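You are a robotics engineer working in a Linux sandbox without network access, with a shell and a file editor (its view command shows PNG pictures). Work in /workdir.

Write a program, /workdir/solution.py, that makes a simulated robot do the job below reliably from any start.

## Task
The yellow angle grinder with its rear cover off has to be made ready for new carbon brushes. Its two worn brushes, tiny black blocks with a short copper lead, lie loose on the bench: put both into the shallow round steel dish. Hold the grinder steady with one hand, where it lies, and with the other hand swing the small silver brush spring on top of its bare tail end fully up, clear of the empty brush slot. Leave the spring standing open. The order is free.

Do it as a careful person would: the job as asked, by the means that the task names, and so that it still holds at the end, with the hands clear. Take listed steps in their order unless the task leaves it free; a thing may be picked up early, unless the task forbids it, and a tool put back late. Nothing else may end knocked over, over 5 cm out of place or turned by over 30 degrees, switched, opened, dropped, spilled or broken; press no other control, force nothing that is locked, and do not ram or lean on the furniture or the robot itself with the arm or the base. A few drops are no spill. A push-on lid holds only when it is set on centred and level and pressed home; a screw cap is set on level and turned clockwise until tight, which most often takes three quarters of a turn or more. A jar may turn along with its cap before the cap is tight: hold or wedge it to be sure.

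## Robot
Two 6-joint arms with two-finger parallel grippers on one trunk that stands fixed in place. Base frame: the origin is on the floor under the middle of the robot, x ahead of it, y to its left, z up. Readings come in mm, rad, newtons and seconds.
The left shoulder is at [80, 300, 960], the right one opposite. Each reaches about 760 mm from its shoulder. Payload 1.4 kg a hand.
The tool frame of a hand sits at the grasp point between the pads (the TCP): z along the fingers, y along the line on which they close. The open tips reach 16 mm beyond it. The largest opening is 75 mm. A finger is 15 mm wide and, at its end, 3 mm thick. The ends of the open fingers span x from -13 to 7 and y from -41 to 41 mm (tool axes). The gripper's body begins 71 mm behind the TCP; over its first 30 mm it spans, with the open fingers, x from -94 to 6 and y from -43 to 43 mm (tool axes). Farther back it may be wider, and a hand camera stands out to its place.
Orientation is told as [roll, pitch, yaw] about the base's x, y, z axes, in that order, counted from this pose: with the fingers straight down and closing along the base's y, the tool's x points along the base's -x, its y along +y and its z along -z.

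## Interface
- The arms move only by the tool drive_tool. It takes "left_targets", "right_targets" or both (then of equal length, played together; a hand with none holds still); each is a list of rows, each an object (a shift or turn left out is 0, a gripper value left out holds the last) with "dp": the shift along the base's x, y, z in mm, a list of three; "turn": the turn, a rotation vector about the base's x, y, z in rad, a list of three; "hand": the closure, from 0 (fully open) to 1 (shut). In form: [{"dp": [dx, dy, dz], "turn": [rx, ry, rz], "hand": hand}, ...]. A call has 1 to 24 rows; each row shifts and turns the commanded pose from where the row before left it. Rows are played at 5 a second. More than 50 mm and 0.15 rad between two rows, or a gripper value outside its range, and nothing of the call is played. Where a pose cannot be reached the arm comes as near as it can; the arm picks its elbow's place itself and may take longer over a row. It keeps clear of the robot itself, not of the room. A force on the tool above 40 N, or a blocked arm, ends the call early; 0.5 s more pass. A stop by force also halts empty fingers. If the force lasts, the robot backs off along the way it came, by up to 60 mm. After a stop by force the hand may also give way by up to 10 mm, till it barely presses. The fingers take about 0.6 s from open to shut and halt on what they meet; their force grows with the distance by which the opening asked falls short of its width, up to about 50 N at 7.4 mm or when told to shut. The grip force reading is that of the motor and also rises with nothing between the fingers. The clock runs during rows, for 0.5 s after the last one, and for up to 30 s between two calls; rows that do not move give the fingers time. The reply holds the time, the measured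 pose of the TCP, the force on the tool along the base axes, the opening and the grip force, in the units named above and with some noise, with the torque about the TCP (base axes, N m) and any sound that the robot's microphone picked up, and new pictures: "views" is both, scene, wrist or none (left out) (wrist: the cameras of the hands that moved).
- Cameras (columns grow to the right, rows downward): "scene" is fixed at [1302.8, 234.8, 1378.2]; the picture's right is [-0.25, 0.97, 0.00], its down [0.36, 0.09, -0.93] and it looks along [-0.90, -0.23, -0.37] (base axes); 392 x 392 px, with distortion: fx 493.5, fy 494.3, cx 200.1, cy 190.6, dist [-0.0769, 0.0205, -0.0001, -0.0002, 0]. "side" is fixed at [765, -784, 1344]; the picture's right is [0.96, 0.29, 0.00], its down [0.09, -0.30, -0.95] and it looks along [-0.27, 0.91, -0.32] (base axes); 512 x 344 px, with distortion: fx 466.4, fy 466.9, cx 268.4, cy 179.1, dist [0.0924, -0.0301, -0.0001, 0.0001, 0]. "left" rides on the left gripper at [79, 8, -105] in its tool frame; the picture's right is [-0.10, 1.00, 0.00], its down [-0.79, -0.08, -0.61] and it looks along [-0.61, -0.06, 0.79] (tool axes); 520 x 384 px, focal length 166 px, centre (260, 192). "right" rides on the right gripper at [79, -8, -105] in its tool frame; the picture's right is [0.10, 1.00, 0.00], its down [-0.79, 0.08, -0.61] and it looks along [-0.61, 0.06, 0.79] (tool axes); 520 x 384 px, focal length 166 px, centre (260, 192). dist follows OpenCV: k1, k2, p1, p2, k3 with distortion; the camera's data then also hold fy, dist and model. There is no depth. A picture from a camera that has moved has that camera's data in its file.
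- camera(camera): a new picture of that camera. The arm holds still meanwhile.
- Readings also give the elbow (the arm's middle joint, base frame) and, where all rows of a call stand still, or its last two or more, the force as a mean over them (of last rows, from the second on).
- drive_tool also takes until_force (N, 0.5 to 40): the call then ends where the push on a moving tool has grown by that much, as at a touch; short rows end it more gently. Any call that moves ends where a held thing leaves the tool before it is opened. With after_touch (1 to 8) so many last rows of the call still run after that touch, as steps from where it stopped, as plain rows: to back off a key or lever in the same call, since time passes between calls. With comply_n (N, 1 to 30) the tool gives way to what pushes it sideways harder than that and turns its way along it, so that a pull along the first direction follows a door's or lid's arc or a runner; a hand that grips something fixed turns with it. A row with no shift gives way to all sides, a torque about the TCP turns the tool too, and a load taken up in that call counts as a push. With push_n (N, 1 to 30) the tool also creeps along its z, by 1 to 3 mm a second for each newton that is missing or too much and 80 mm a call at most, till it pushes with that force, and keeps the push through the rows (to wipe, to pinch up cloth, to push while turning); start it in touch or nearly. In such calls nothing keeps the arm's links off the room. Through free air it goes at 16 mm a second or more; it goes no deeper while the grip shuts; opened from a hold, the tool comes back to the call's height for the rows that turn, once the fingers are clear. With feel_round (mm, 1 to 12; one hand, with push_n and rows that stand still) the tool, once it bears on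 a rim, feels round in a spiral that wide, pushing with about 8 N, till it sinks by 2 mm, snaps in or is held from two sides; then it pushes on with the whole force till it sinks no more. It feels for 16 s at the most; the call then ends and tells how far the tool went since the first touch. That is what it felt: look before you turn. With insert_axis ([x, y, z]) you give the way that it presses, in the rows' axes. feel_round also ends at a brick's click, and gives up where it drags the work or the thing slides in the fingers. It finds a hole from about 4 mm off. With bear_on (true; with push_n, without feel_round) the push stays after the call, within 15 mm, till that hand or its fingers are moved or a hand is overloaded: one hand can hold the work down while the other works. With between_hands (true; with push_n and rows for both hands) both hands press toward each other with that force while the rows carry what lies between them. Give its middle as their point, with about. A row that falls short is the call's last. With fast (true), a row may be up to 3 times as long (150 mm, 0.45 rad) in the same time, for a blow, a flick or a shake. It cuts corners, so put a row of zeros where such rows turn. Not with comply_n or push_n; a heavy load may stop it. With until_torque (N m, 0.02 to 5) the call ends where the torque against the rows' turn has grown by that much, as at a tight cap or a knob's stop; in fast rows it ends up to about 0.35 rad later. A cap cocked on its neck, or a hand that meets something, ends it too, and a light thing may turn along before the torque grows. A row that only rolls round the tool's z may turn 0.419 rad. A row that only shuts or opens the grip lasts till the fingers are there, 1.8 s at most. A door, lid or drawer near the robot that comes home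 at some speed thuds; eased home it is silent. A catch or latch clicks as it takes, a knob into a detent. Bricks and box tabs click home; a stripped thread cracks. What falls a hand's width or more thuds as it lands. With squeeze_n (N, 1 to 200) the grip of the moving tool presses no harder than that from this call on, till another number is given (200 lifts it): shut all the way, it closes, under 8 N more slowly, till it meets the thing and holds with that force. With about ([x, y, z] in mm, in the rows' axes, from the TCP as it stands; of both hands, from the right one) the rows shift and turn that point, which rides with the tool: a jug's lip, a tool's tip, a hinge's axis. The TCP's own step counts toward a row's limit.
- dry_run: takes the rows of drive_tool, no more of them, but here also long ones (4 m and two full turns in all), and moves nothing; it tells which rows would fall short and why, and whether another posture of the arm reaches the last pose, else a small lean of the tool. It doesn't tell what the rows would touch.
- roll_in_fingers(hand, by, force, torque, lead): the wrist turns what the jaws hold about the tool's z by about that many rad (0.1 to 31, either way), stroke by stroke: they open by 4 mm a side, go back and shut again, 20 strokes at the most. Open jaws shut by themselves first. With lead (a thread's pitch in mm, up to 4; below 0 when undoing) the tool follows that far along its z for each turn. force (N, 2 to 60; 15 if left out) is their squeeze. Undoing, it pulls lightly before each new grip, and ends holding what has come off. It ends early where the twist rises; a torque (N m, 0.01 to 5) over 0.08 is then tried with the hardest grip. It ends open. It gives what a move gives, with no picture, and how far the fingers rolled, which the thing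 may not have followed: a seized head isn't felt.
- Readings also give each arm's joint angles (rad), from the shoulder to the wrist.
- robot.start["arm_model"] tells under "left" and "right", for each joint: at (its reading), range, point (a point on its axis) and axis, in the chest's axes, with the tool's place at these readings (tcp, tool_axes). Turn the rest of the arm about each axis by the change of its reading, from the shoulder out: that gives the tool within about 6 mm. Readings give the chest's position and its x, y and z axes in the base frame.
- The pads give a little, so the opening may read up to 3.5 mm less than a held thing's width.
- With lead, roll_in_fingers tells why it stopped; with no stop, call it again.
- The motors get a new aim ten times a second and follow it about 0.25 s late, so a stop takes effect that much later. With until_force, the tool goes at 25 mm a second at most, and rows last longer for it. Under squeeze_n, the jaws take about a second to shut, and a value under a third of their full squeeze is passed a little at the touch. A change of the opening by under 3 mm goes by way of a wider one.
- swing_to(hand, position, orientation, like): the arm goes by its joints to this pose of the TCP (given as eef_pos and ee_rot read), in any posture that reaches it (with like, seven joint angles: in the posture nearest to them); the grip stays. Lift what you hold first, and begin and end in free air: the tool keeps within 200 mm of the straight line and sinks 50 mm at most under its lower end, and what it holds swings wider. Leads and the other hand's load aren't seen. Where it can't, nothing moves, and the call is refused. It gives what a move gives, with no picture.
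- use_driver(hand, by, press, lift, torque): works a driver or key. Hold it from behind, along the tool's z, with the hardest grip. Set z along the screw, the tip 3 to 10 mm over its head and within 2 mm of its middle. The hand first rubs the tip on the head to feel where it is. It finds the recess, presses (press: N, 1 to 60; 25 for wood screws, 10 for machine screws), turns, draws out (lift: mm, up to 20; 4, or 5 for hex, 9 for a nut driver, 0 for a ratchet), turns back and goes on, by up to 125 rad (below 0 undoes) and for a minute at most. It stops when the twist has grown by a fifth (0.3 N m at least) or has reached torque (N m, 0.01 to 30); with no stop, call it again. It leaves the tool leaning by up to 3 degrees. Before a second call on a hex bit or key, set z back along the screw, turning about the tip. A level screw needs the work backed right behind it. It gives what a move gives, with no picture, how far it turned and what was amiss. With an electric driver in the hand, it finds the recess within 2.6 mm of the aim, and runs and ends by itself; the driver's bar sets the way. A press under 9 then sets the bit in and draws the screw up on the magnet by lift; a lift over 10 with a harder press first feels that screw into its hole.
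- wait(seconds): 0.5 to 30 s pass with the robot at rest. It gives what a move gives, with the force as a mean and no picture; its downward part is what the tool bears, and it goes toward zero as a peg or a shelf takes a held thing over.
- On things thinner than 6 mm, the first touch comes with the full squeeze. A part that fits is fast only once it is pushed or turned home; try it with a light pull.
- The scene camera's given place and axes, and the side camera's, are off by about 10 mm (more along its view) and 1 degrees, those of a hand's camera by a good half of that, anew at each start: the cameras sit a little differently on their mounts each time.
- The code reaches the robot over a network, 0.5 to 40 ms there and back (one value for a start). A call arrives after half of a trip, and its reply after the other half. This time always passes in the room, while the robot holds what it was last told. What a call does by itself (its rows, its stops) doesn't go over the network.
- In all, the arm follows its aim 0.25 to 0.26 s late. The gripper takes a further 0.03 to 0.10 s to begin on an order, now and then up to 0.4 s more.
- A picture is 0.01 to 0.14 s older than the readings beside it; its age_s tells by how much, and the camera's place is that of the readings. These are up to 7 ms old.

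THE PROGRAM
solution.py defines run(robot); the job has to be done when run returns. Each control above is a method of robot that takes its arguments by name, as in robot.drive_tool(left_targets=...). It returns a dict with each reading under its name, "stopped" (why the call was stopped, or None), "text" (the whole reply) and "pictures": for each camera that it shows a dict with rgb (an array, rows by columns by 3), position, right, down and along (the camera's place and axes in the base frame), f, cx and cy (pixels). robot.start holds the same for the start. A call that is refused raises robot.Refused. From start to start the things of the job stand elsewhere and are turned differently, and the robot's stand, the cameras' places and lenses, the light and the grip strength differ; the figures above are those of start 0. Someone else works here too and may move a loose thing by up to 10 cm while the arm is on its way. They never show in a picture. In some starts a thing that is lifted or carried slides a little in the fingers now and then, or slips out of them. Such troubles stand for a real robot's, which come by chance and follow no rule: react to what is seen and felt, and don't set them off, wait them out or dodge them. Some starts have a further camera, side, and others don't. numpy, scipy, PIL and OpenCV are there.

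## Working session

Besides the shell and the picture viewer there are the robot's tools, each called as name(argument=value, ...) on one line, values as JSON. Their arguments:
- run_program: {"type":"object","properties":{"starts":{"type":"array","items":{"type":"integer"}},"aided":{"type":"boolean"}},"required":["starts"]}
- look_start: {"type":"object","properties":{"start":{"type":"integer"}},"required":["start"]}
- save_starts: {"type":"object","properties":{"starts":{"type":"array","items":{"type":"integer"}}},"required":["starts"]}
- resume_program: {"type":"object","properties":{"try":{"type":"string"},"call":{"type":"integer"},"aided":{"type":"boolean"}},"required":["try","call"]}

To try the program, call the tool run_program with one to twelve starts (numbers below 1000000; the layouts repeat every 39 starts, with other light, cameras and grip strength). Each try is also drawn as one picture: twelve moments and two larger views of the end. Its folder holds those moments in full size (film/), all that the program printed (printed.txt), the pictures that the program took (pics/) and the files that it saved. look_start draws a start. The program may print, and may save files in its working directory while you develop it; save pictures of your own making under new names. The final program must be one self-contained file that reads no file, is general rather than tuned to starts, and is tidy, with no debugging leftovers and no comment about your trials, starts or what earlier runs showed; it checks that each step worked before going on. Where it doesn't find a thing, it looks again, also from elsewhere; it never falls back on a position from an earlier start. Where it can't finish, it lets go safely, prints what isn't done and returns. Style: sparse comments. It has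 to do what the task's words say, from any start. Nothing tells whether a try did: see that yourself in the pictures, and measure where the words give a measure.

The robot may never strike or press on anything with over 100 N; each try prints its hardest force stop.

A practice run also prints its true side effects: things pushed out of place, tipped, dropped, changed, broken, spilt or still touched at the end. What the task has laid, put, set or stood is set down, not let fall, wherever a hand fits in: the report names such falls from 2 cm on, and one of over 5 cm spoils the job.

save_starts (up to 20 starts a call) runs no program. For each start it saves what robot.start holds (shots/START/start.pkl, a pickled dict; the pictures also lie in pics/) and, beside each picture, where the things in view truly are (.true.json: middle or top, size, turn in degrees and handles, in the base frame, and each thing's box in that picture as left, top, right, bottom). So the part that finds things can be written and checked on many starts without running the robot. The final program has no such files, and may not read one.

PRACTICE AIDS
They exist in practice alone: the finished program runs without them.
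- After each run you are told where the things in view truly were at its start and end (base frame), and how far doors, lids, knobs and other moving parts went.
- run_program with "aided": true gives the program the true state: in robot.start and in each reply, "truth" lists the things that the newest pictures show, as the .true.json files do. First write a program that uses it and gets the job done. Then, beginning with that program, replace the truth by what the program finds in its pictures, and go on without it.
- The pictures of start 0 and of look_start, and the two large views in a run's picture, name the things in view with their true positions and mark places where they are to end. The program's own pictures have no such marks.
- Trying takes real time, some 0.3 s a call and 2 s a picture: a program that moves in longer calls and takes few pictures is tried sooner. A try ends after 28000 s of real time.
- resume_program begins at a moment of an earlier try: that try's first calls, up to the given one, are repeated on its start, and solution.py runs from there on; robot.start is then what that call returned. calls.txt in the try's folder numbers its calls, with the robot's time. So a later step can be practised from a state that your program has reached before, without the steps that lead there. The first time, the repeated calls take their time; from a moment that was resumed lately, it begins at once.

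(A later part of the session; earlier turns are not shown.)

run_program(starts=[348,349,351,352,353,354,355])

```text
start 348: the program ran to its end; ended at 473 s after 331 calls; force stops 0; side effects: none; picture: runs/075_start348/film.png
truly, at the start (base frame, mm): worn carbon brush middle [648.0, -143.0, 927.0], turned 155.0 degrees; steel parts dish middle [685.0, -11.0, 941.0], turned -78.0 degrees; used carbon brush middle [650.0, -176.0, 927.0], turned -90.0 degrees; angle grinder middle [531.0, 82.0, 959.0], turned 0.0 degrees; solder spool middle [509.0, 342.0, 938.0], turned -90.0 degrees; guard clamp lever middle [509.0, 221.0, 955.0], turned to -0.0 degrees (shut 0.0, open 70.0); rear cover middle [530.0, -341.0, 950.0], turned 1.0 degrees; cross-head screwdriver middle [519.0, -163.0, 928.0], turned -66.0 degrees; worn grinding disc middle [530.0, 198.0, 938.0], turned -90.0 degrees; disc guard middle [540.0, 169.0, 940.0], turned to -0.0 degrees (shut -40.0, open 40.0); spindle lock button middle [520.0, 157.0, 1002.0], slid to -0.0 (shut 0.0, open 4.0); cover screw middle [519.0, -508.0, 923.0], turned -140.0 degrees; side handle middle [464.0, 560.0, 941.0], turned 172.0 degrees; tape hook middle [603.0, 348.0, 937.0], slid to -0.0 (shut 0.0, open 48.0); soldering gun middle [587.0, 557.0, 936.0], turned -103.0 degrees; tape measure middle [635.0, 331.0, 937.0], turned -87.0 degrees
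truly, at the end (base frame, mm): worn carbon brush middle [698.0, -42.0, 939.0], turned 163.0 degrees; steel parts dish middle [685.0, -11.0, 941.0], turned -78.0 degrees; used carbon brush middle [699.0, -11.0, 937.0], turned -13.0 degrees; angle grinder middle [531.0, 82.0, 959.0], turned 1.0 degrees; rear cover middle [530.0, -340.0, 950.0], turned 2.0 degrees; solder spool middle [509.0, 342.0, 938.0], turned -90.0 degrees; guard clamp lever middle [509.0, 221.0, 955.0], turned to -0.0 degrees (shut 0.0, open 70.0); spindle lock button middle [520.0, 157.0, 1002.0], slid to -0.0 (shut 0.0, open 4.0); cross-head screwdriver middle [519.0, -162.0, 928.0], turned -67.0 degrees; worn grinding disc middle [529.0, 198.0, 938.0], turned -89.0 degrees; tape lock slider middle [599.0, 334.0, 937.0], slid to 0.0 (shut 0.0, open 6.0); disc guard middle [540.0, 169.0, 940.0], turned to -0.0 degrees (shut -40.0, open 40.0); tape hook middle [603.0, 348.0, 937.0], slid to -0.0 (shut 0.0, open 48.0); tape measure middle [635.0, 331.0, 937.0], turned -87.0 degrees; soldering gun middle [587.0, 557.0, 936.0], turned -103.0 degrees; grinder cord middle [630.0, -430.0, 928.0]
truly, parts that move: guard clamp lever turns from 0 (shut) to 70 (open) degrees: -0 at the start, -0 to -0 on the way, -0 at the end; disc guard turns from -40 (shut) to 40 (open) degrees: -0 at the start, -0 to -0 on the way, -0 at the end; spindle lock button slides from 0 (shut) to 4 (open) mm: -0 at the start, -0 to -0 on the way, -0 at the end; tape hook slides from 0 (shut) to 48 (open) mm: -0 at the start, -0 to -0 on the way, -0 at the end; grinder switch slides from 0 (shut) to 12 (open) mm: -0 at the start, -0 to -0 on the way, -0 at the end; tape lock slider slides from 0 (shut) to 6 (open) mm: 0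 at the start, 0 to 0 on the way, 0 at the end; spare switch rocker turns from -10 (shut) to 10 (open) degrees: -10 at the start, -10 to -10 on the way, -10 at the end; brush box flap turns from 0 (shut) to 130 (open) degrees: -0 at the start, -0 to -0 on the way, -0 at the end
drags 0 leads 3 pinches 2 shut 5.3 7.2 releases 2 hold 56.2 pushes 17 18 watch 8 8 83 78

start 349: the program ran to its end; ended at 509 s after 345 calls; force stops 0; side effects: none; picture: runs/075_start349/film.png
truly, at the start (base frame, mm): worn carbon brush middle [632.0, -208.0, 927.0], turned -138.0 degrees; steel parts dish middle [692.0, 45.0, 941.0], turned -96.0 degrees; used carbon brush middle [650.0, -126.0, 927.0], turned -90.0 degrees; angle grinder middle [531.0, 132.0, 959.0], turned 0.0 degrees; solder spool middle [509.0, 392.0, 938.0], turned -90.0 degrees; rear cover middle [530.0, -291.0, 950.0], turned 1.0 degrees; worn grinding disc middle [530.0, 248.0, 938.0], turned -90.0 degrees; disc guard middle [540.0, 219.0, 940.0], turned to -0.0 degrees (shut -40.0, open 40.0); spindle lock button middle [520.0, 207.0, 1002.0], slid to -0.0 (shut 0.0, open 4.0); cover screw middle [519.0, -458.0, 923.0], turned -140.0 degrees; cross-head screwdriver middle [519.0, -113.0, 928.0], turned -66.0 degrees; tape lock slider middle [599.0, 384.0, 937.0], slid to 0.0 (shut 0.0, open 6.0); grinder switch middle [565.0, 121.0, 963.0], slid to -0.0 (shut 0.0, open 12.0); grinder cord middle [629.0, -381.0, 929.0]; tape measure middle [635.0, 381.0, 937.0], turned -87.0 degrees; side handle middle [464.0, 610.0, 941.0], turned 172.0 degrees
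truly, at the end (base frame, mm): worn carbon brush middle [693.0, 16.0, 937.0], turned -129.0 degrees; steel parts dish middle [692.0, 45.0, 941.0], turned -96.0 degrees; used carbon brush middle [687.0, 49.0, 941.0], turned -34.0 degrees; angle grinder middle [531.0, 132.0, 959.0], turned 1.0 degrees; spindle lock button middle [520.0, 207.0, 1002.0], slid to -0.0 (shut 0.0, open 4.0); guard clamp lever middle [509.0, 271.0, 955.0], turned to -0.0 degrees (shut 0.0, open 70.0); rear cover middle [530.0, -290.0, 950.0], turned 3.0 degrees; worn grinding disc middle [530.0, 247.0, 938.0], turned -89.0 degrees; solder spool middle [509.0, 392.0, 938.0], turned -90.0 degrees; disc guard middle [540.0, 218.0, 940.0], turned to -0.0 degrees (shut -40.0, open 40.0); cross-head screwdriver middle [519.0, -112.0, 928.0], turned -67.0 degrees; tape lock slider middle [599.0, 384.0, 937.0], slid to 0.0 (shut 0.0, open 6.0); tape hook middle [603.0, 398.0, 937.0], slid to -0.0 (shut 0.0, open 48.0); grinder switch middle [566.0, 121.0, 963.0], slid to -0.0 (shut 0.0, open 12.0); tape measure middle [635.0, 381.0, 937.0], turned -87.0 degrees; grinder cord middle [629.0, -380.0, 928.0]
truly, parts that move: disc guard turns from -40 (shut) to 40 (open) degrees: -0 at the start, -0 to -0 on the way, -0 at the end; spindle lock button slides from 0 (shut) to 4 (open) mm: -0 at the start, -0 to -0 on the way, -0 at the end; tape lock slider slides from 0 (shut) to 6 (open) mm: 0 at the start, 0 to 0 on the way, 0 at the end; grinder switch slides from 0 (shut) to 12 (open) mm: -0 at the start, -0 to -0 on the way, -0 at the end; guard clamp lever turns from 0 (shut) to 70 (open) degrees: -0 at the start, -0 to -0 on the way, -0 at the end; tape hook slides from 0 (shut) to 48 (open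) mm: -0 at the start, -0 to -0 on the way, -0 at the end; brush box flap turns from 0 (shut) to 130 (open) degrees: -0 at the start, -0 to -0 on the way, -0 at the end; spare switch rocker turns from -10 (shut) to 10 (open) degrees: -10 at the start, -10 to -10 on the way, -10 at the end
drags 0 leads 2 pinches 2 shut 6.2 4.4 releases 2 hold 56.9 pushes 22 26 watch 5 47 80 79

start 351: the program ran to its end; ended at 568 s after 409 calls; force stops 0; side effects: none; picture: runs/075_start351/film.png
truly, at the start (base frame, mm): worn carbon brush middle [617.0, -169.0, 927.0], turned 168.0 degrees; steel parts dish middle [701.0, 9.0, 941.0], turned -1.0 degrees; used carbon brush middle [650.0, -126.0, 927.0], turned -90.0 degrees; angle grinder middle [531.0, 132.0, 959.0], turned 0.0 degrees; solder spool middle [509.0, 392.0, 938.0], turned -90.0 degrees; rear cover middle [530.0, -291.0, 950.0], turned 1.0 degrees; worn grinding disc middle [530.0, 248.0, 938.0], turned -90.0 degrees; disc guard middle [540.0, 219.0, 940.0], turned to -0.0 degrees (shut -40.0, open 40.0); spindle lock button middle [520.0, 207.0, 1002.0], slid to -0.0 (shut 0.0, open 4.0); cover screw middle [519.0, -458.0, 923.0], turned -140.0 degrees; cross-head screwdriver middle [519.0, -113.0, 928.0], turned -66.0 degrees; grinder switch middle [565.0, 121.0, 963.0], slid to -0.0 (shut 0.0, open 12.0); grinder cord middle [629.0, -381.0, 929.0]; tape measure middle [635.0, 381.0, 937.0], turned -87.0 degrees; side handle middle [464.0, 610.0, 941.0], turned 172.0 degrees; soldering gun middle [587.0, 607.0, 936.0], turned -103.0 degrees
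truly, at the end (base frame, mm): worn carbon brush middle [700.0, -25.0, 937.0], turned 159.0 degrees; steel parts dish middle [701.0, 9.0, 941.0], turned 0.0 degrees; used carbon brush middle [720.0, 10.0, 937.0], turned -21.0 degrees; angle grinder middle [531.0, 132.0, 959.0], turned 1.0 degrees; spindle lock button middle [520.0, 207.0, 1002.0], slid to -0.0 (shut 0.0, open 4.0); guard clamp lever middle [509.0, 271.0, 955.0], turned to -0.0 degrees (shut 0.0, open 70.0); rear cover middle [535.0, -295.0, 950.0], turned 6.0 degrees; worn grinding disc middle [530.0, 248.0, 938.0], turned -90.0 degrees; solder spool middle [509.0, 392.0, 938.0], turned -90.0 degrees; disc guard middle [540.0, 219.0, 940.0], turned to -0.0 degrees (shut -40.0, open 40.0); cross-head screwdriver middle [520.0, -112.0, 928.0], turned -67.0 degrees; tape lock slider middle [599.0, 384.0, 937.0], slid to 0.0 (shut 0.0, open 6.0); cover screw middle [519.0, -458.0, 923.0], turned -140.0 degrees; tape hook middle [603.0, 398.0, 937.0], slid to -0.0 (shut 0.0, open 48.0); grinder switch middle [566.0, 121.0, 963.0], slid to -0.0 (shut 0.0, open 12.0); grinder cord middle [631.0, -379.0, 928.0]
truly, parts that move: disc guard turns from -40 (shut) to 40 (open) degrees: -0 at the start, -0 to -0 on the way, -0 at the end; spindle lock button slides from 0 (shut) to 4 (open) mm: -0 at the start, -0 to -0 on the way, -0 at the end; grinder switch slides from 0 (shut) to 12 (open) mm: -0 at the start, -0 to -0 on the way, -0 at the end; guard clamp lever turns from 0 (shut) to 70 (open) degrees: -0 at the start, -0 to -0 on the way, -0 at the end; tape lock slider slides from 0 (shut) to 6 (open) mm: 0 at the start, 0 to 0 on the way, 0 at the end; tape hook slides from 0 (shut) to 48 (open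) mm: -0 at the start, -0 to -0 on the way, -0 at the end; brush box flap turns from 0 (shut) to 130 (open) degrees: -0 at the start, -0 to -0 on the way, -0 at the end; spare switch rocker turns from -10 (shut) to 10 (open) degrees: -10 at the start, -10 to -10 on the way, -10 at the end
drags 0 leads 2 pinches 2 shut 5.3 4.7 releases 2 hold 56.2 55.5 pushes 20 23 20 watch 8 45 79 83 78 79

start 352: the program ran to its end; ended at 447 s after 319 calls; force stops 0; side effects: none; picture: runs/075_start352/film.png
truly, at the start (base frame, mm): worn carbon brush middle [660.0, -75.0, 927.0], turned 63.0 degrees; steel parts dish middle [665.0, 30.0, 941.0], turned -90.0 degrees; used carbon brush middle [650.0, -126.0, 927.0], turned -90.0 degrees; angle grinder middle [531.0, 132.0, 959.0], turned 0.0 degrees; guard clamp lever middle [509.0, 271.0, 955.0], turned to -0.0 degrees (shut 0.0, open 70.0); solder spool middle [509.0, 392.0, 938.0], turned -90.0 degrees; rear cover middle [530.0, -291.0, 950.0], turned 1.0 degrees; worn grinding disc middle [530.0, 248.0, 938.0], turned -90.0 degrees; disc guard middle [540.0, 219.0, 940.0], turned to -0.0 degrees (shut -40.0, open 40.0); spindle lock button middle [520.0, 207.0, 1002.0], slid to -0.0 (shut 0.0, open 4.0); cross-head screwdriver middle [519.0, -113.0, 928.0], turned -66.0 degrees; grinder switch middle [565.0, 121.0, 963.0], slid to -0.0 (shut 0.0, open 12.0); grinder cord middle [629.0, -381.0, 929.0]; tape measure middle [635.0, 381.0, 937.0], turned -87.0 degrees; side handle middle [464.0, 610.0, 941.0], turned 172.0 degrees; soldering gun middle [587.0, 607.0, 936.0], turned -103.0 degrees
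truly, at the end (base frame, mm): worn carbon brush middle [683.0, -14.0, 937.0], turned 68.0 degrees; steel parts dish middle [665.0, 30.0, 941.0], turned -90.0 degrees; used carbon brush middle [658.0, 63.0, 939.0], turned 90.0 degrees; angle grinder middle [531.0, 132.0, 959.0], turned 1.0 degrees; spindle lock button middle [520.0, 207.0, 1002.0], slid to -0.0 (shut 0.0, open 4.0); guard clamp lever middle [508.0, 271.0, 955.0], turned to -0.0 degrees (shut 0.0, open 70.0); rear cover middle [530.0, -290.0, 950.0], turned 2.0 degrees; worn grinding disc middle [529.0, 247.0, 938.0], turned -89.0 degrees; solder spool middle [509.0, 392.0, 938.0], turned -90.0 degrees; disc guard middle [540.0, 219.0, 940.0], turned to -0.0 degrees (shut -40.0, open 40.0); cross-head screwdriver middle [519.0, -112.0, 928.0], turned -67.0 degrees; tape lock slider middle [599.0, 384.0, 937.0], slid to 0.0 (shut 0.0, open 6.0); tape hook middle [603.0, 398.0, 937.0], slid to -0.0 (shut 0.0, open 48.0); grinder switch middle [566.0, 121.0, 963.0], slid to -0.0 (shut 0.0, open 12.0); grinder cord middle [630.0, -380.0, 929.0]; tape measure middle [635.0, 381.0, 937.0], turned -87.0 degrees
truly, parts that move: guard clamp lever turns from 0 (shut) to 70 (open) degrees: -0 at the start, -0 to -0 on the way, -0 at the end; disc guard turns from -40 (shut) to 40 (open) degrees: -0 at the start, -0 to -0 on the way, -0 at the end; spindle lock button slides from 0 (shut) to 4 (open) mm: -0 at the start, -0 to -0 on the way, -0 at the end; grinder switch slides from 0 (shut) to 12 (open) mm: -0 at the start, -0 to -0 on the way, -0 at the end; tape lock slider slides from 0 (shut) to 6 (open) mm: 0 at the start, 0 to 0 on the way, 0 at the end; brush box flap turns from 0 (shut) to 130 (open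) degrees: -0 at the start, -0 to -0 on the way, -0 at the end; spare switch rocker turns from -10 (shut) to 10 (open) degrees: -10 at the start, -10 to -10 on the way, -10 at the end; upper brush spring turns from 0 (shut) to 80 (open) degrees: 0 at the start, 0 to 80 on the way, 80 at the end
drags 0 leads 2 pinches 2 shut 6.3 4.2 releases 2 hold 55.0 pushes 14 18 watch 7 15 82 81

start 353: the program ran to its end; ended at 461 s after 315 calls; force stops 0; side effects: none; picture: runs/075_start353/film.png
truly, at the start (base frame, mm): worn carbon brush middle [628.0, -69.0, 927.0], turned -61.0 degrees; steel parts dish middle [677.0, 51.0, 941.0], turned -3.0 degrees; used carbon brush middle [650.0, -126.0, 927.0], turned -90.0 degrees; angle grinder middle [531.0, 132.0, 959.0], turned 0.0 degrees; solder spool middle [509.0, 392.0, 938.0], turned -90.0 degrees; rear cover middle [530.0, -291.0, 950.0], turned 1.0 degrees; worn grinding disc middle [530.0, 248.0, 938.0], turned -90.0 degrees; disc guard middle [540.0, 219.0, 940.0], turned to -0.0 degrees (shut -40.0, open 40.0); spindle lock button middle [520.0, 207.0, 1002.0], slid to -0.0 (shut 0.0, open 4.0); cover screw middle [519.0, -458.0, 923.0], turned -140.0 degrees; cross-head screwdriver middle [519.0, -113.0, 928.0], turned -66.0 degrees; grinder switch middle [565.0, 121.0, 963.0], slid to -0.0 (shut 0.0, open 12.0); grinder cord middle [629.0, -381.0, 929.0]; tape measure middle [635.0, 381.0, 937.0], turned -87.0 degrees; side handle middle [464.0, 610.0, 941.0], turned 172.0 degrees; soldering gun middle [587.0, 607.0, 936.0], turned -103.0 degrees
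truly, at the end (base frame, mm): worn carbon brush middle [691.0, 14.0, 941.0], turned 44.0 degrees; steel parts dish middle [677.0, 51.0, 941.0], turned -3.0 degrees; used carbon brush middle [697.0, 55.0, 937.0], turned -19.0 degrees; angle grinder middle [531.0, 132.0, 959.0], turned 1.0 degrees; spindle lock button middle [520.0, 207.0, 1002.0], slid to -0.0 (shut 0.0, open 4.0); guard clamp lever middle [509.0, 271.0, 955.0], turned to -0.0 degrees (shut 0.0, open 70.0); rear cover middle [530.0, -290.0, 950.0], turned 2.0 degrees; worn grinding disc middle [530.0, 247.0, 938.0], turned -89.0 degrees; solder spool middle [509.0, 392.0, 938.0], turned -90.0 degrees; disc guard middle [540.0, 219.0, 940.0], turned to -0.0 degrees (shut -40.0, open 40.0); cross-head screwdriver middle [519.0, -112.0, 928.0], turned -67.0 degrees; tape lock slider middle [599.0, 384.0, 937.0], slid to 0.0 (shut 0.0, open 6.0); tape hook middle [603.0, 398.0, 937.0], slid to -0.0 (shut 0.0, open 48.0); grinder switch middle [566.0, 121.0, 963.0], slid to -0.0 (shut 0.0, open 12.0); grinder cord middle [629.0, -380.0, 929.0]; tape measure middle [635.0, 381.0, 937.0], turned -87.0 degrees
truly, parts that move: disc guard turns from -40 (shut) to 40 (open) degrees: -0 at the start, -0 to -0 on the way, -0 at the end; spindle lock button slides from 0 (shut) to 4 (open) mm: -0 at the start, -0 to -0 on the way, -0 at the end; grinder switch slides from 0 (shut) to 12 (open) mm: -0 at the start, -0 to -0 on the way, -0 at the end; guard clamp lever turns from 0 (shut) to 70 (open) degrees: -0 at the start, -0 to -0 on the way, -0 at the end; tape lock slider slides from 0 (shut) to 6 (open) mm: 0 at the start, 0 to 0 on the way, 0 at the end; tape hook slides from 0 (shut) to 48 (open)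 mm: -0 at the start, -0 to -0 on the way, -0 at the end; brush box flap turns from 0 (shut) to 130 (open) degrees: -0 at the start, -0 to -0 on the way, -0 at the end; spare switch rocker turns from -10 (shut) to 10 (open) degrees: -10 at the start, -10 to -10 on the way, -10 at the end
drags 0 leads 2 pinches 2 shut 4.0 4.1 releases 2 hold 55.4 pushes 16 20 watch 9 38 81 80

start 354: the program ran to its end; ended at 412 s after 303 calls; force stops 0; side effects: none; picture: runs/075_start354/film.png
truly, at the start (base frame, mm): worn carbon brush middle [578.0, -139.0, 927.0], turned 78.0 degrees; steel parts dish middle [573.0, 33.0, 941.0], turned -172.0 degrees; used carbon brush middle [550.0, -126.0, 927.0], turned -90.0 degrees; angle grinder middle [431.0, 132.0, 959.0], turned 0.0 degrees; guard clamp lever middle [409.0, 271.0, 955.0], turned to -0.0 degrees (shut 0.0, open 70.0); spindle lock button middle [420.0, 207.0, 1002.0], slid to -0.0 (shut 0.0, open 4.0); solder spool middle [409.0, 392.0, 938.0], turned -90.0 degrees; worn grinding disc middle [430.0, 248.0, 938.0], turned -90.0 degrees; disc guard middle [440.0, 219.0, 940.0], turned to -0.0 degrees (shut -40.0, open 40.0); tape lock slider middle [499.0, 384.0, 937.0], slid to 0.0 (shut 0.0, open 6.0); grinder switch middle [465.0, 121.0, 963.0], slid to -0.0 (shut 0.0, open 12.0); tape measure middle [535.0, 381.0, 937.0], turned -87.0 degrees; rear cover middle [430.0, -291.0, 950.0], turned 1.0 degrees; soldering gun middle [487.0, 607.0, 936.0], turned -103.0 degrees; blue lead middle [590.0, 266.0, 921.0], turned -76.0 degrees; spare switch middle [595.0, 340.0, 927.0], turned -80.0 degrees
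truly, at the end (base frame, mm): worn carbon brush middle [553.0, 49.0, 939.0], turned 56.0 degrees; steel parts dish middle [573.0, 33.0, 941.0], turned -172.0 degrees; used carbon brush middle [582.0, 38.0, 941.0], turned -71.0 degrees; angle grinder middle [431.0, 132.0, 959.0], turned 0.0 degrees; spindle lock button middle [420.0, 207.0, 1002.0], slid to -0.0 (shut 0.0, open 4.0); guard clamp lever middle [409.0, 271.0, 955.0], turned to -0.0 degrees (shut 0.0, open 70.0); rear cover middle [430.0, -291.0, 950.0], turned 1.0 degrees; worn grinding disc middle [430.0, 247.0, 938.0], turned -90.0 degrees; disc guard middle [440.0, 218.0, 940.0], turned to -0.0 degrees (shut -40.0, open 40.0); solder spool middle [409.0, 392.0, 938.0], turned -90.0 degrees; tape lock slider middle [499.0, 384.0, 937.0], slid to 0.0 (shut 0.0, open 6.0); tape hook middle [503.0, 398.0, 937.0], slid to -0.0 (shut 0.0, open 48.0); tape measure middle [535.0, 381.0, 937.0], turned -87.0 degrees; grinder cord middle [529.0, -381.0, 929.0]; cross-head screwdriver middle [419.0, -113.0, 928.0], turned -66.0 degrees; grinder switch middle [465.0, 121.0, 963.0], slid to -0.0 (shut 0.0, open 12.0)
truly, parts that move: guard clamp lever turns from 0 (shut) to 70 (open) degrees: -0 at the start, -0 to -0 on the way, -0 at the end; spindle lock button slides from 0 (shut) to 4 (open) mm: -0 at the start, -0 to -0 on the way, -0 at the end; disc guard turns from -40 (shut) to 40 (open) degrees: -0 at the start, -0 to -0 on the way, -0 at the end; tape lock slider slides from 0 (shut) to 6 (open) mm: 0 at the start, 0 to 0 on the way, 0 at the end; grinder switch slides from 0 (shut) to 12 (open) mm: -0 at the start, -0 to -0 on the way, -0 at the end; brush box flap turns from 0 (shut) to 130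 (open) degrees: -0 at the start, -0 to -0 on the way, -0 at the end; spare switch rocker turns from -10 (shut) to 10 (open) degrees: -10 at the start, -10 to -10 on the way, -10 at the end; upper brush spring turns from 0 (shut) to 80 (open) degrees: 0 at the start, 0 to 80 on the way, 80 at the end
drags 0 leads 2 pinches 2 shut 4.9 4.2 releases 2 hold 55.1 pushes 21 18 watch 5 7 79 80

start 355: the program ran to its end; ended at 410 s after 283 calls; force stops 0; side effects: none; picture: runs/075_start355/film.png
truly, at the start (base frame, mm): worn carbon brush middle [611.0, -174.0, 927.0], turned 20.0 degrees; steel parts dish middle [665.0, 30.0, 941.0], turned -90.0 degrees; used carbon brush middle [650.0, -126.0, 927.0], turned -90.0 degrees; angle grinder middle [531.0, 132.0, 959.0], turned 0.0 degrees; guard clamp lever middle [509.0, 271.0, 955.0], turned to -0.0 degrees (shut 0.0, open 70.0); solder spool middle [509.0, 392.0, 938.0], turned -90.0 degrees; rear cover middle [530.0, -291.0, 950.0], turned 1.0 degrees; worn grinding disc middle [530.0, 248.0, 938.0], turned -90.0 degrees; disc guard middle [540.0, 219.0, 940.0], turned to -0.0 degrees (shut -40.0, open 40.0); spindle lock button middle [520.0, 207.0, 1002.0], slid to -0.0 (shut 0.0, open 4.0); cover screw middle [519.0, -458.0, 923.0], turned -140.0 degrees; cross-head screwdriver middle [519.0, -113.0, 928.0], turned -66.0 degrees; grinder switch middle [565.0, 121.0, 963.0], slid to -0.0 (shut 0.0, open 12.0); grinder cord middle [629.0, -381.0, 929.0]; tape measure middle [635.0, 381.0, 937.0], turned -87.0 degrees; side handle middle [464.0, 610.0, 941.0], turned 172.0 degrees
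truly, at the end (base frame, mm): worn carbon brush middle [682.0, -12.0, 937.0], turned 105.0 degrees; steel parts dish middle [665.0, 30.0, 941.0], turned -90.0 degrees; used carbon brush middle [659.0, 43.0, 941.0], turned -72.0 degrees; angle grinder middle [531.0, 132.0, 959.0], turned 0.0 degrees; spindle lock button middle [520.0, 207.0, 1002.0], slid to -0.0 (shut 0.0, open 4.0); guard clamp lever middle [509.0, 271.0, 955.0], turned to -0.0 degrees (shut 0.0, open 70.0); rear cover middle [530.0, -290.0, 950.0], turned 2.0 degrees; worn grinding disc middle [530.0, 248.0, 938.0], turned -90.0 degrees; solder spool middle [509.0, 392.0, 938.0], turned -90.0 degrees; disc guard middle [540.0, 219.0, 940.0], turned to -0.0 degrees (shut -40.0, open 40.0); cross-head screwdriver middle [519.0, -112.0, 928.0], turned -67.0 degrees; tape lock slider middle [599.0, 384.0, 937.0], slid to 0.0 (shut 0.0, open 6.0); cover screw middle [519.0, -458.0, 923.0], turned -140.0 degrees; tape hook middle [603.0, 398.0, 937.0], slid to -0.0 (shut 0.0, open 48.0); grinder switch middle [565.0, 121.0, 963.0], slid to -0.0 (shut 0.0, open 12.0); grinder cord middle [629.0, -380.0, 928.0]
truly, parts that move: guard clamp lever turns from 0 (shut) to 70 (open) degrees: -0 at the start, -0 to -0 on the way, -0 at the end; disc guard turns from -40 (shut) to 40 (open) degrees: -0 at the start, -0 to -0 on the way, -0 at the end; spindle lock button slides from 0 (shut) to 4 (open) mm: -0 at the start, -0 to -0 on the way, -0 at the end; grinder switch slides from 0 (shut) to 12 (open) mm: -0 at the start, -0 to -0 on the way, -0 at the end; tape lock slider slides from 0 (shut) to 6 (open) mm: 0 at the start, 0 to 0 on the way, 0 at the end; tape hook slides from 0 (shut) to 48 (open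) mm: -0 at the start, -0 to -0 on the way, -0 at the end; brush box flap turns from 0 (shut) to 130 (open) degrees: -0 at the start, -0 to -0 on the way, -0 at the end; spare switch rocker turns from -10 (shut) to 10 (open) degrees: -10 at the start, -10 to -10 on the way, -10 at the end
drags 0 leads 2 pinches 2 shut 6.2 4.4 releases 2 hold 56.7 pushes 19 watch 7 78 79
```

```bash
cd /workdir; sed -n '/stow_brushes/,$p' runs/075_start351/dbg.txt | cut -c1-200; grep -h "^push" runs/07[1235]*/dbg.txt | awk '{print}' | sed 's/.*level/level/' | head -0; for d in runs/07[1235]*; do echo -n "$(basename $d) "; sed -n '/stow_brushes/,$p' $d/dbg.txt | grep -E "^(push|watch)" | sed -E 's/^push.*level ([0-9.-]+) end ([^ ]+) after.*/L\1:\2/; s/^watch.*\] [0-9.]+ ([0-9-]+) (.*)/(\1 \2)/' | tr '\n' ' '; echo; done
```

```text
dish [0. 0. 0.] 0.76 0.40 [ -7. -36. -26.] 0.24 [ 21.  -5. -26.] <stow_brushes call 170>
watch [-4.4  2.  -0.   0. ] 0.91 8 0.49
body [ 1.1  4.9 -0.5 -0. ] 0.54
above 0.26 [-1.1 -3.6  0.   0. ] hold [-2.8 -0.7 -2.4] [-2.   0.5  0.5] 56.2 18.7
<held call 208>
push 0.20 0.45 1.0 57.0 sight [-0.7  1.4  0.   0. ] 0.93 level 2.1 end 9.6,-9.8,-0.2 after 20
watch [ 0.1  0.3 -1.   0. ] 0.92 45 0.48
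push 0.20 0.45 1.0 57.0 sight [0.1 0.2 0.  0. ] 0.87 level 1.5 end 8.3,-8.3,2.0 after 23
watch [ 0.3  0.8 -0.4  0. ] 0.96 79 0.36
watch [ 0.1 -0.3 -0.3  0. ] 0.92 83 0.20
body [-0.1  4.4  1.1 -0. ] 0.49
above 0.26 [-1.9 -2.7  0.   0. ] hold [-4.3  1.  -5.1] [-3.9 -0.4 -0.3] 55.5 18.7
<held call 347>
push 0.20 0.45 1.0 59.0 sight [-1.5  0.5  0.   0. ] 0.95 level 2.1 end 7.4,-8.8,3.0 after 20
watch [ 1.2  0.9 -0.7  0. ] 0.93 78 0.44
watch [0.7 0.1 0.5 0. ] 0.93 79 0.76
<open_spring call 408>
<withdraw call 409>
071_start333 (6 0.20) L2.4:8.5,-9.2,3.3 (79 0.40) (79 0.56) 
071_start341 (7 0.49) L2.1:7.3,-9.0,2.2 (83 0.40) 
071_start350 (4 0.50) L2.1:7.4,-8.9,2.2 (80 0.75) (78 0.43) 
071_start480 (6 0.29) L1.3:7.3,-8.7,1.3 (81 0.36) (81 0.47) 
072_start326 (7 0.40) L2.7:7.8,-8.1,3.8 (27 0.54) L2.1:8.6,-8.4,2.2 (80 0.47) (79 0.26) 
072_start331 (7 0.55) L2.1:8.1,-8.7,2.8 (3 0.41) L0.9:7.6,-8.0,1.9 (77 0.73) (80 0.56) 
072_start332 (3 0.56) L2.1:7.4,-8.5,1.6 (78 0.53) (76 0.52) 
072_start334 (7 0.44) L2.1:8.3,-7.8,4.6 (5 0.51) L0.9:7.8,-8.2,1.7 (80 0.43) (79 0.49) 
072_start335 (8 0.61) L2.1:7.6,-9.8,4.3 (79 0.46) (80 0.47) 
072_start336 (4 0.46) L2.1:7.6,-9.3,0.3 (79 0.25) (83 0.57) 
072_start337 (6 0.49) L2.2:9.4,-7.4,4.4 (79 0.57) (80 0.29) 
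073_start338 (9 0.31) L1.8:7.5,-8.9,1.3 (80 0.62) (80 0.35) 
073_start339 (9 0.36) L2.2:7.4,-8.7,2.4 (80 0.57) (82 0.29) 
073_start340 (5 0.48) L2.0:7.4,-8.2,3.2 (82 0.50) (80 0.36) 
073_start342 (11 0.52) L2.0:7.5,-9.1,1.2 (84 0.39) (77 0.50) 
073_start343 (4 0.64) L2.2:4.8,-9.7,4.6 (56 0.40) L1.6:8.4,-9.3,1.7 (79 0.55) (76 0.52) 
073_start344 (7 0.42) L1.8:8.7,-9.1,2.2 (6 0.64) L0.6:7.4,-8.3,1.4 (81 0.54) (80 0.57) 
075_start348 (8 0.52) L1.8:-3.6,-9.0,4.6 (8 0.50) L0.6:7.6,-8.3,1.3 (83 0.55) (78 0.40) 
075_start349 (5 0.45) L2.2:7.4,-6.5,3.0 (47 0.53) L1.6:8.3,-8.6,1.2 (80 0.69) (79 0.52) 
075_start351 (8 0.49) L2.1:9.6,-9.8,-0.2 (45 0.48) L1.5:8.3,-8.3,2.0 (79 0.36) (83 0.20) L2.1:7.4,-8.8,3.0 (78 0.44) (79 0.76) 
075_start352 (7 0.29) L2.2:-6.1,-8.6,3.9 (15 0.19) L1.0:7.8,-8.0,1.0 (82 0.63) (81 0.55) 
075_start353 (9 0.43) L2.2:1.0,-9.2,4.4 (38 0.60) L1.6:9.3,-8.9,1.3 (81 0.53) (80 0.39) 
075_start354 (5 0.37) L1.5:9.1,-8.3,-0.3 (7 0.31) L0.3:7.5,-8.4,0.4 (79 0.94) (80 0.34) 
075_start355 (7 0.34) L2.2:7.4,-9.1,1.4 (78 0.65) (79 0.33) 
```

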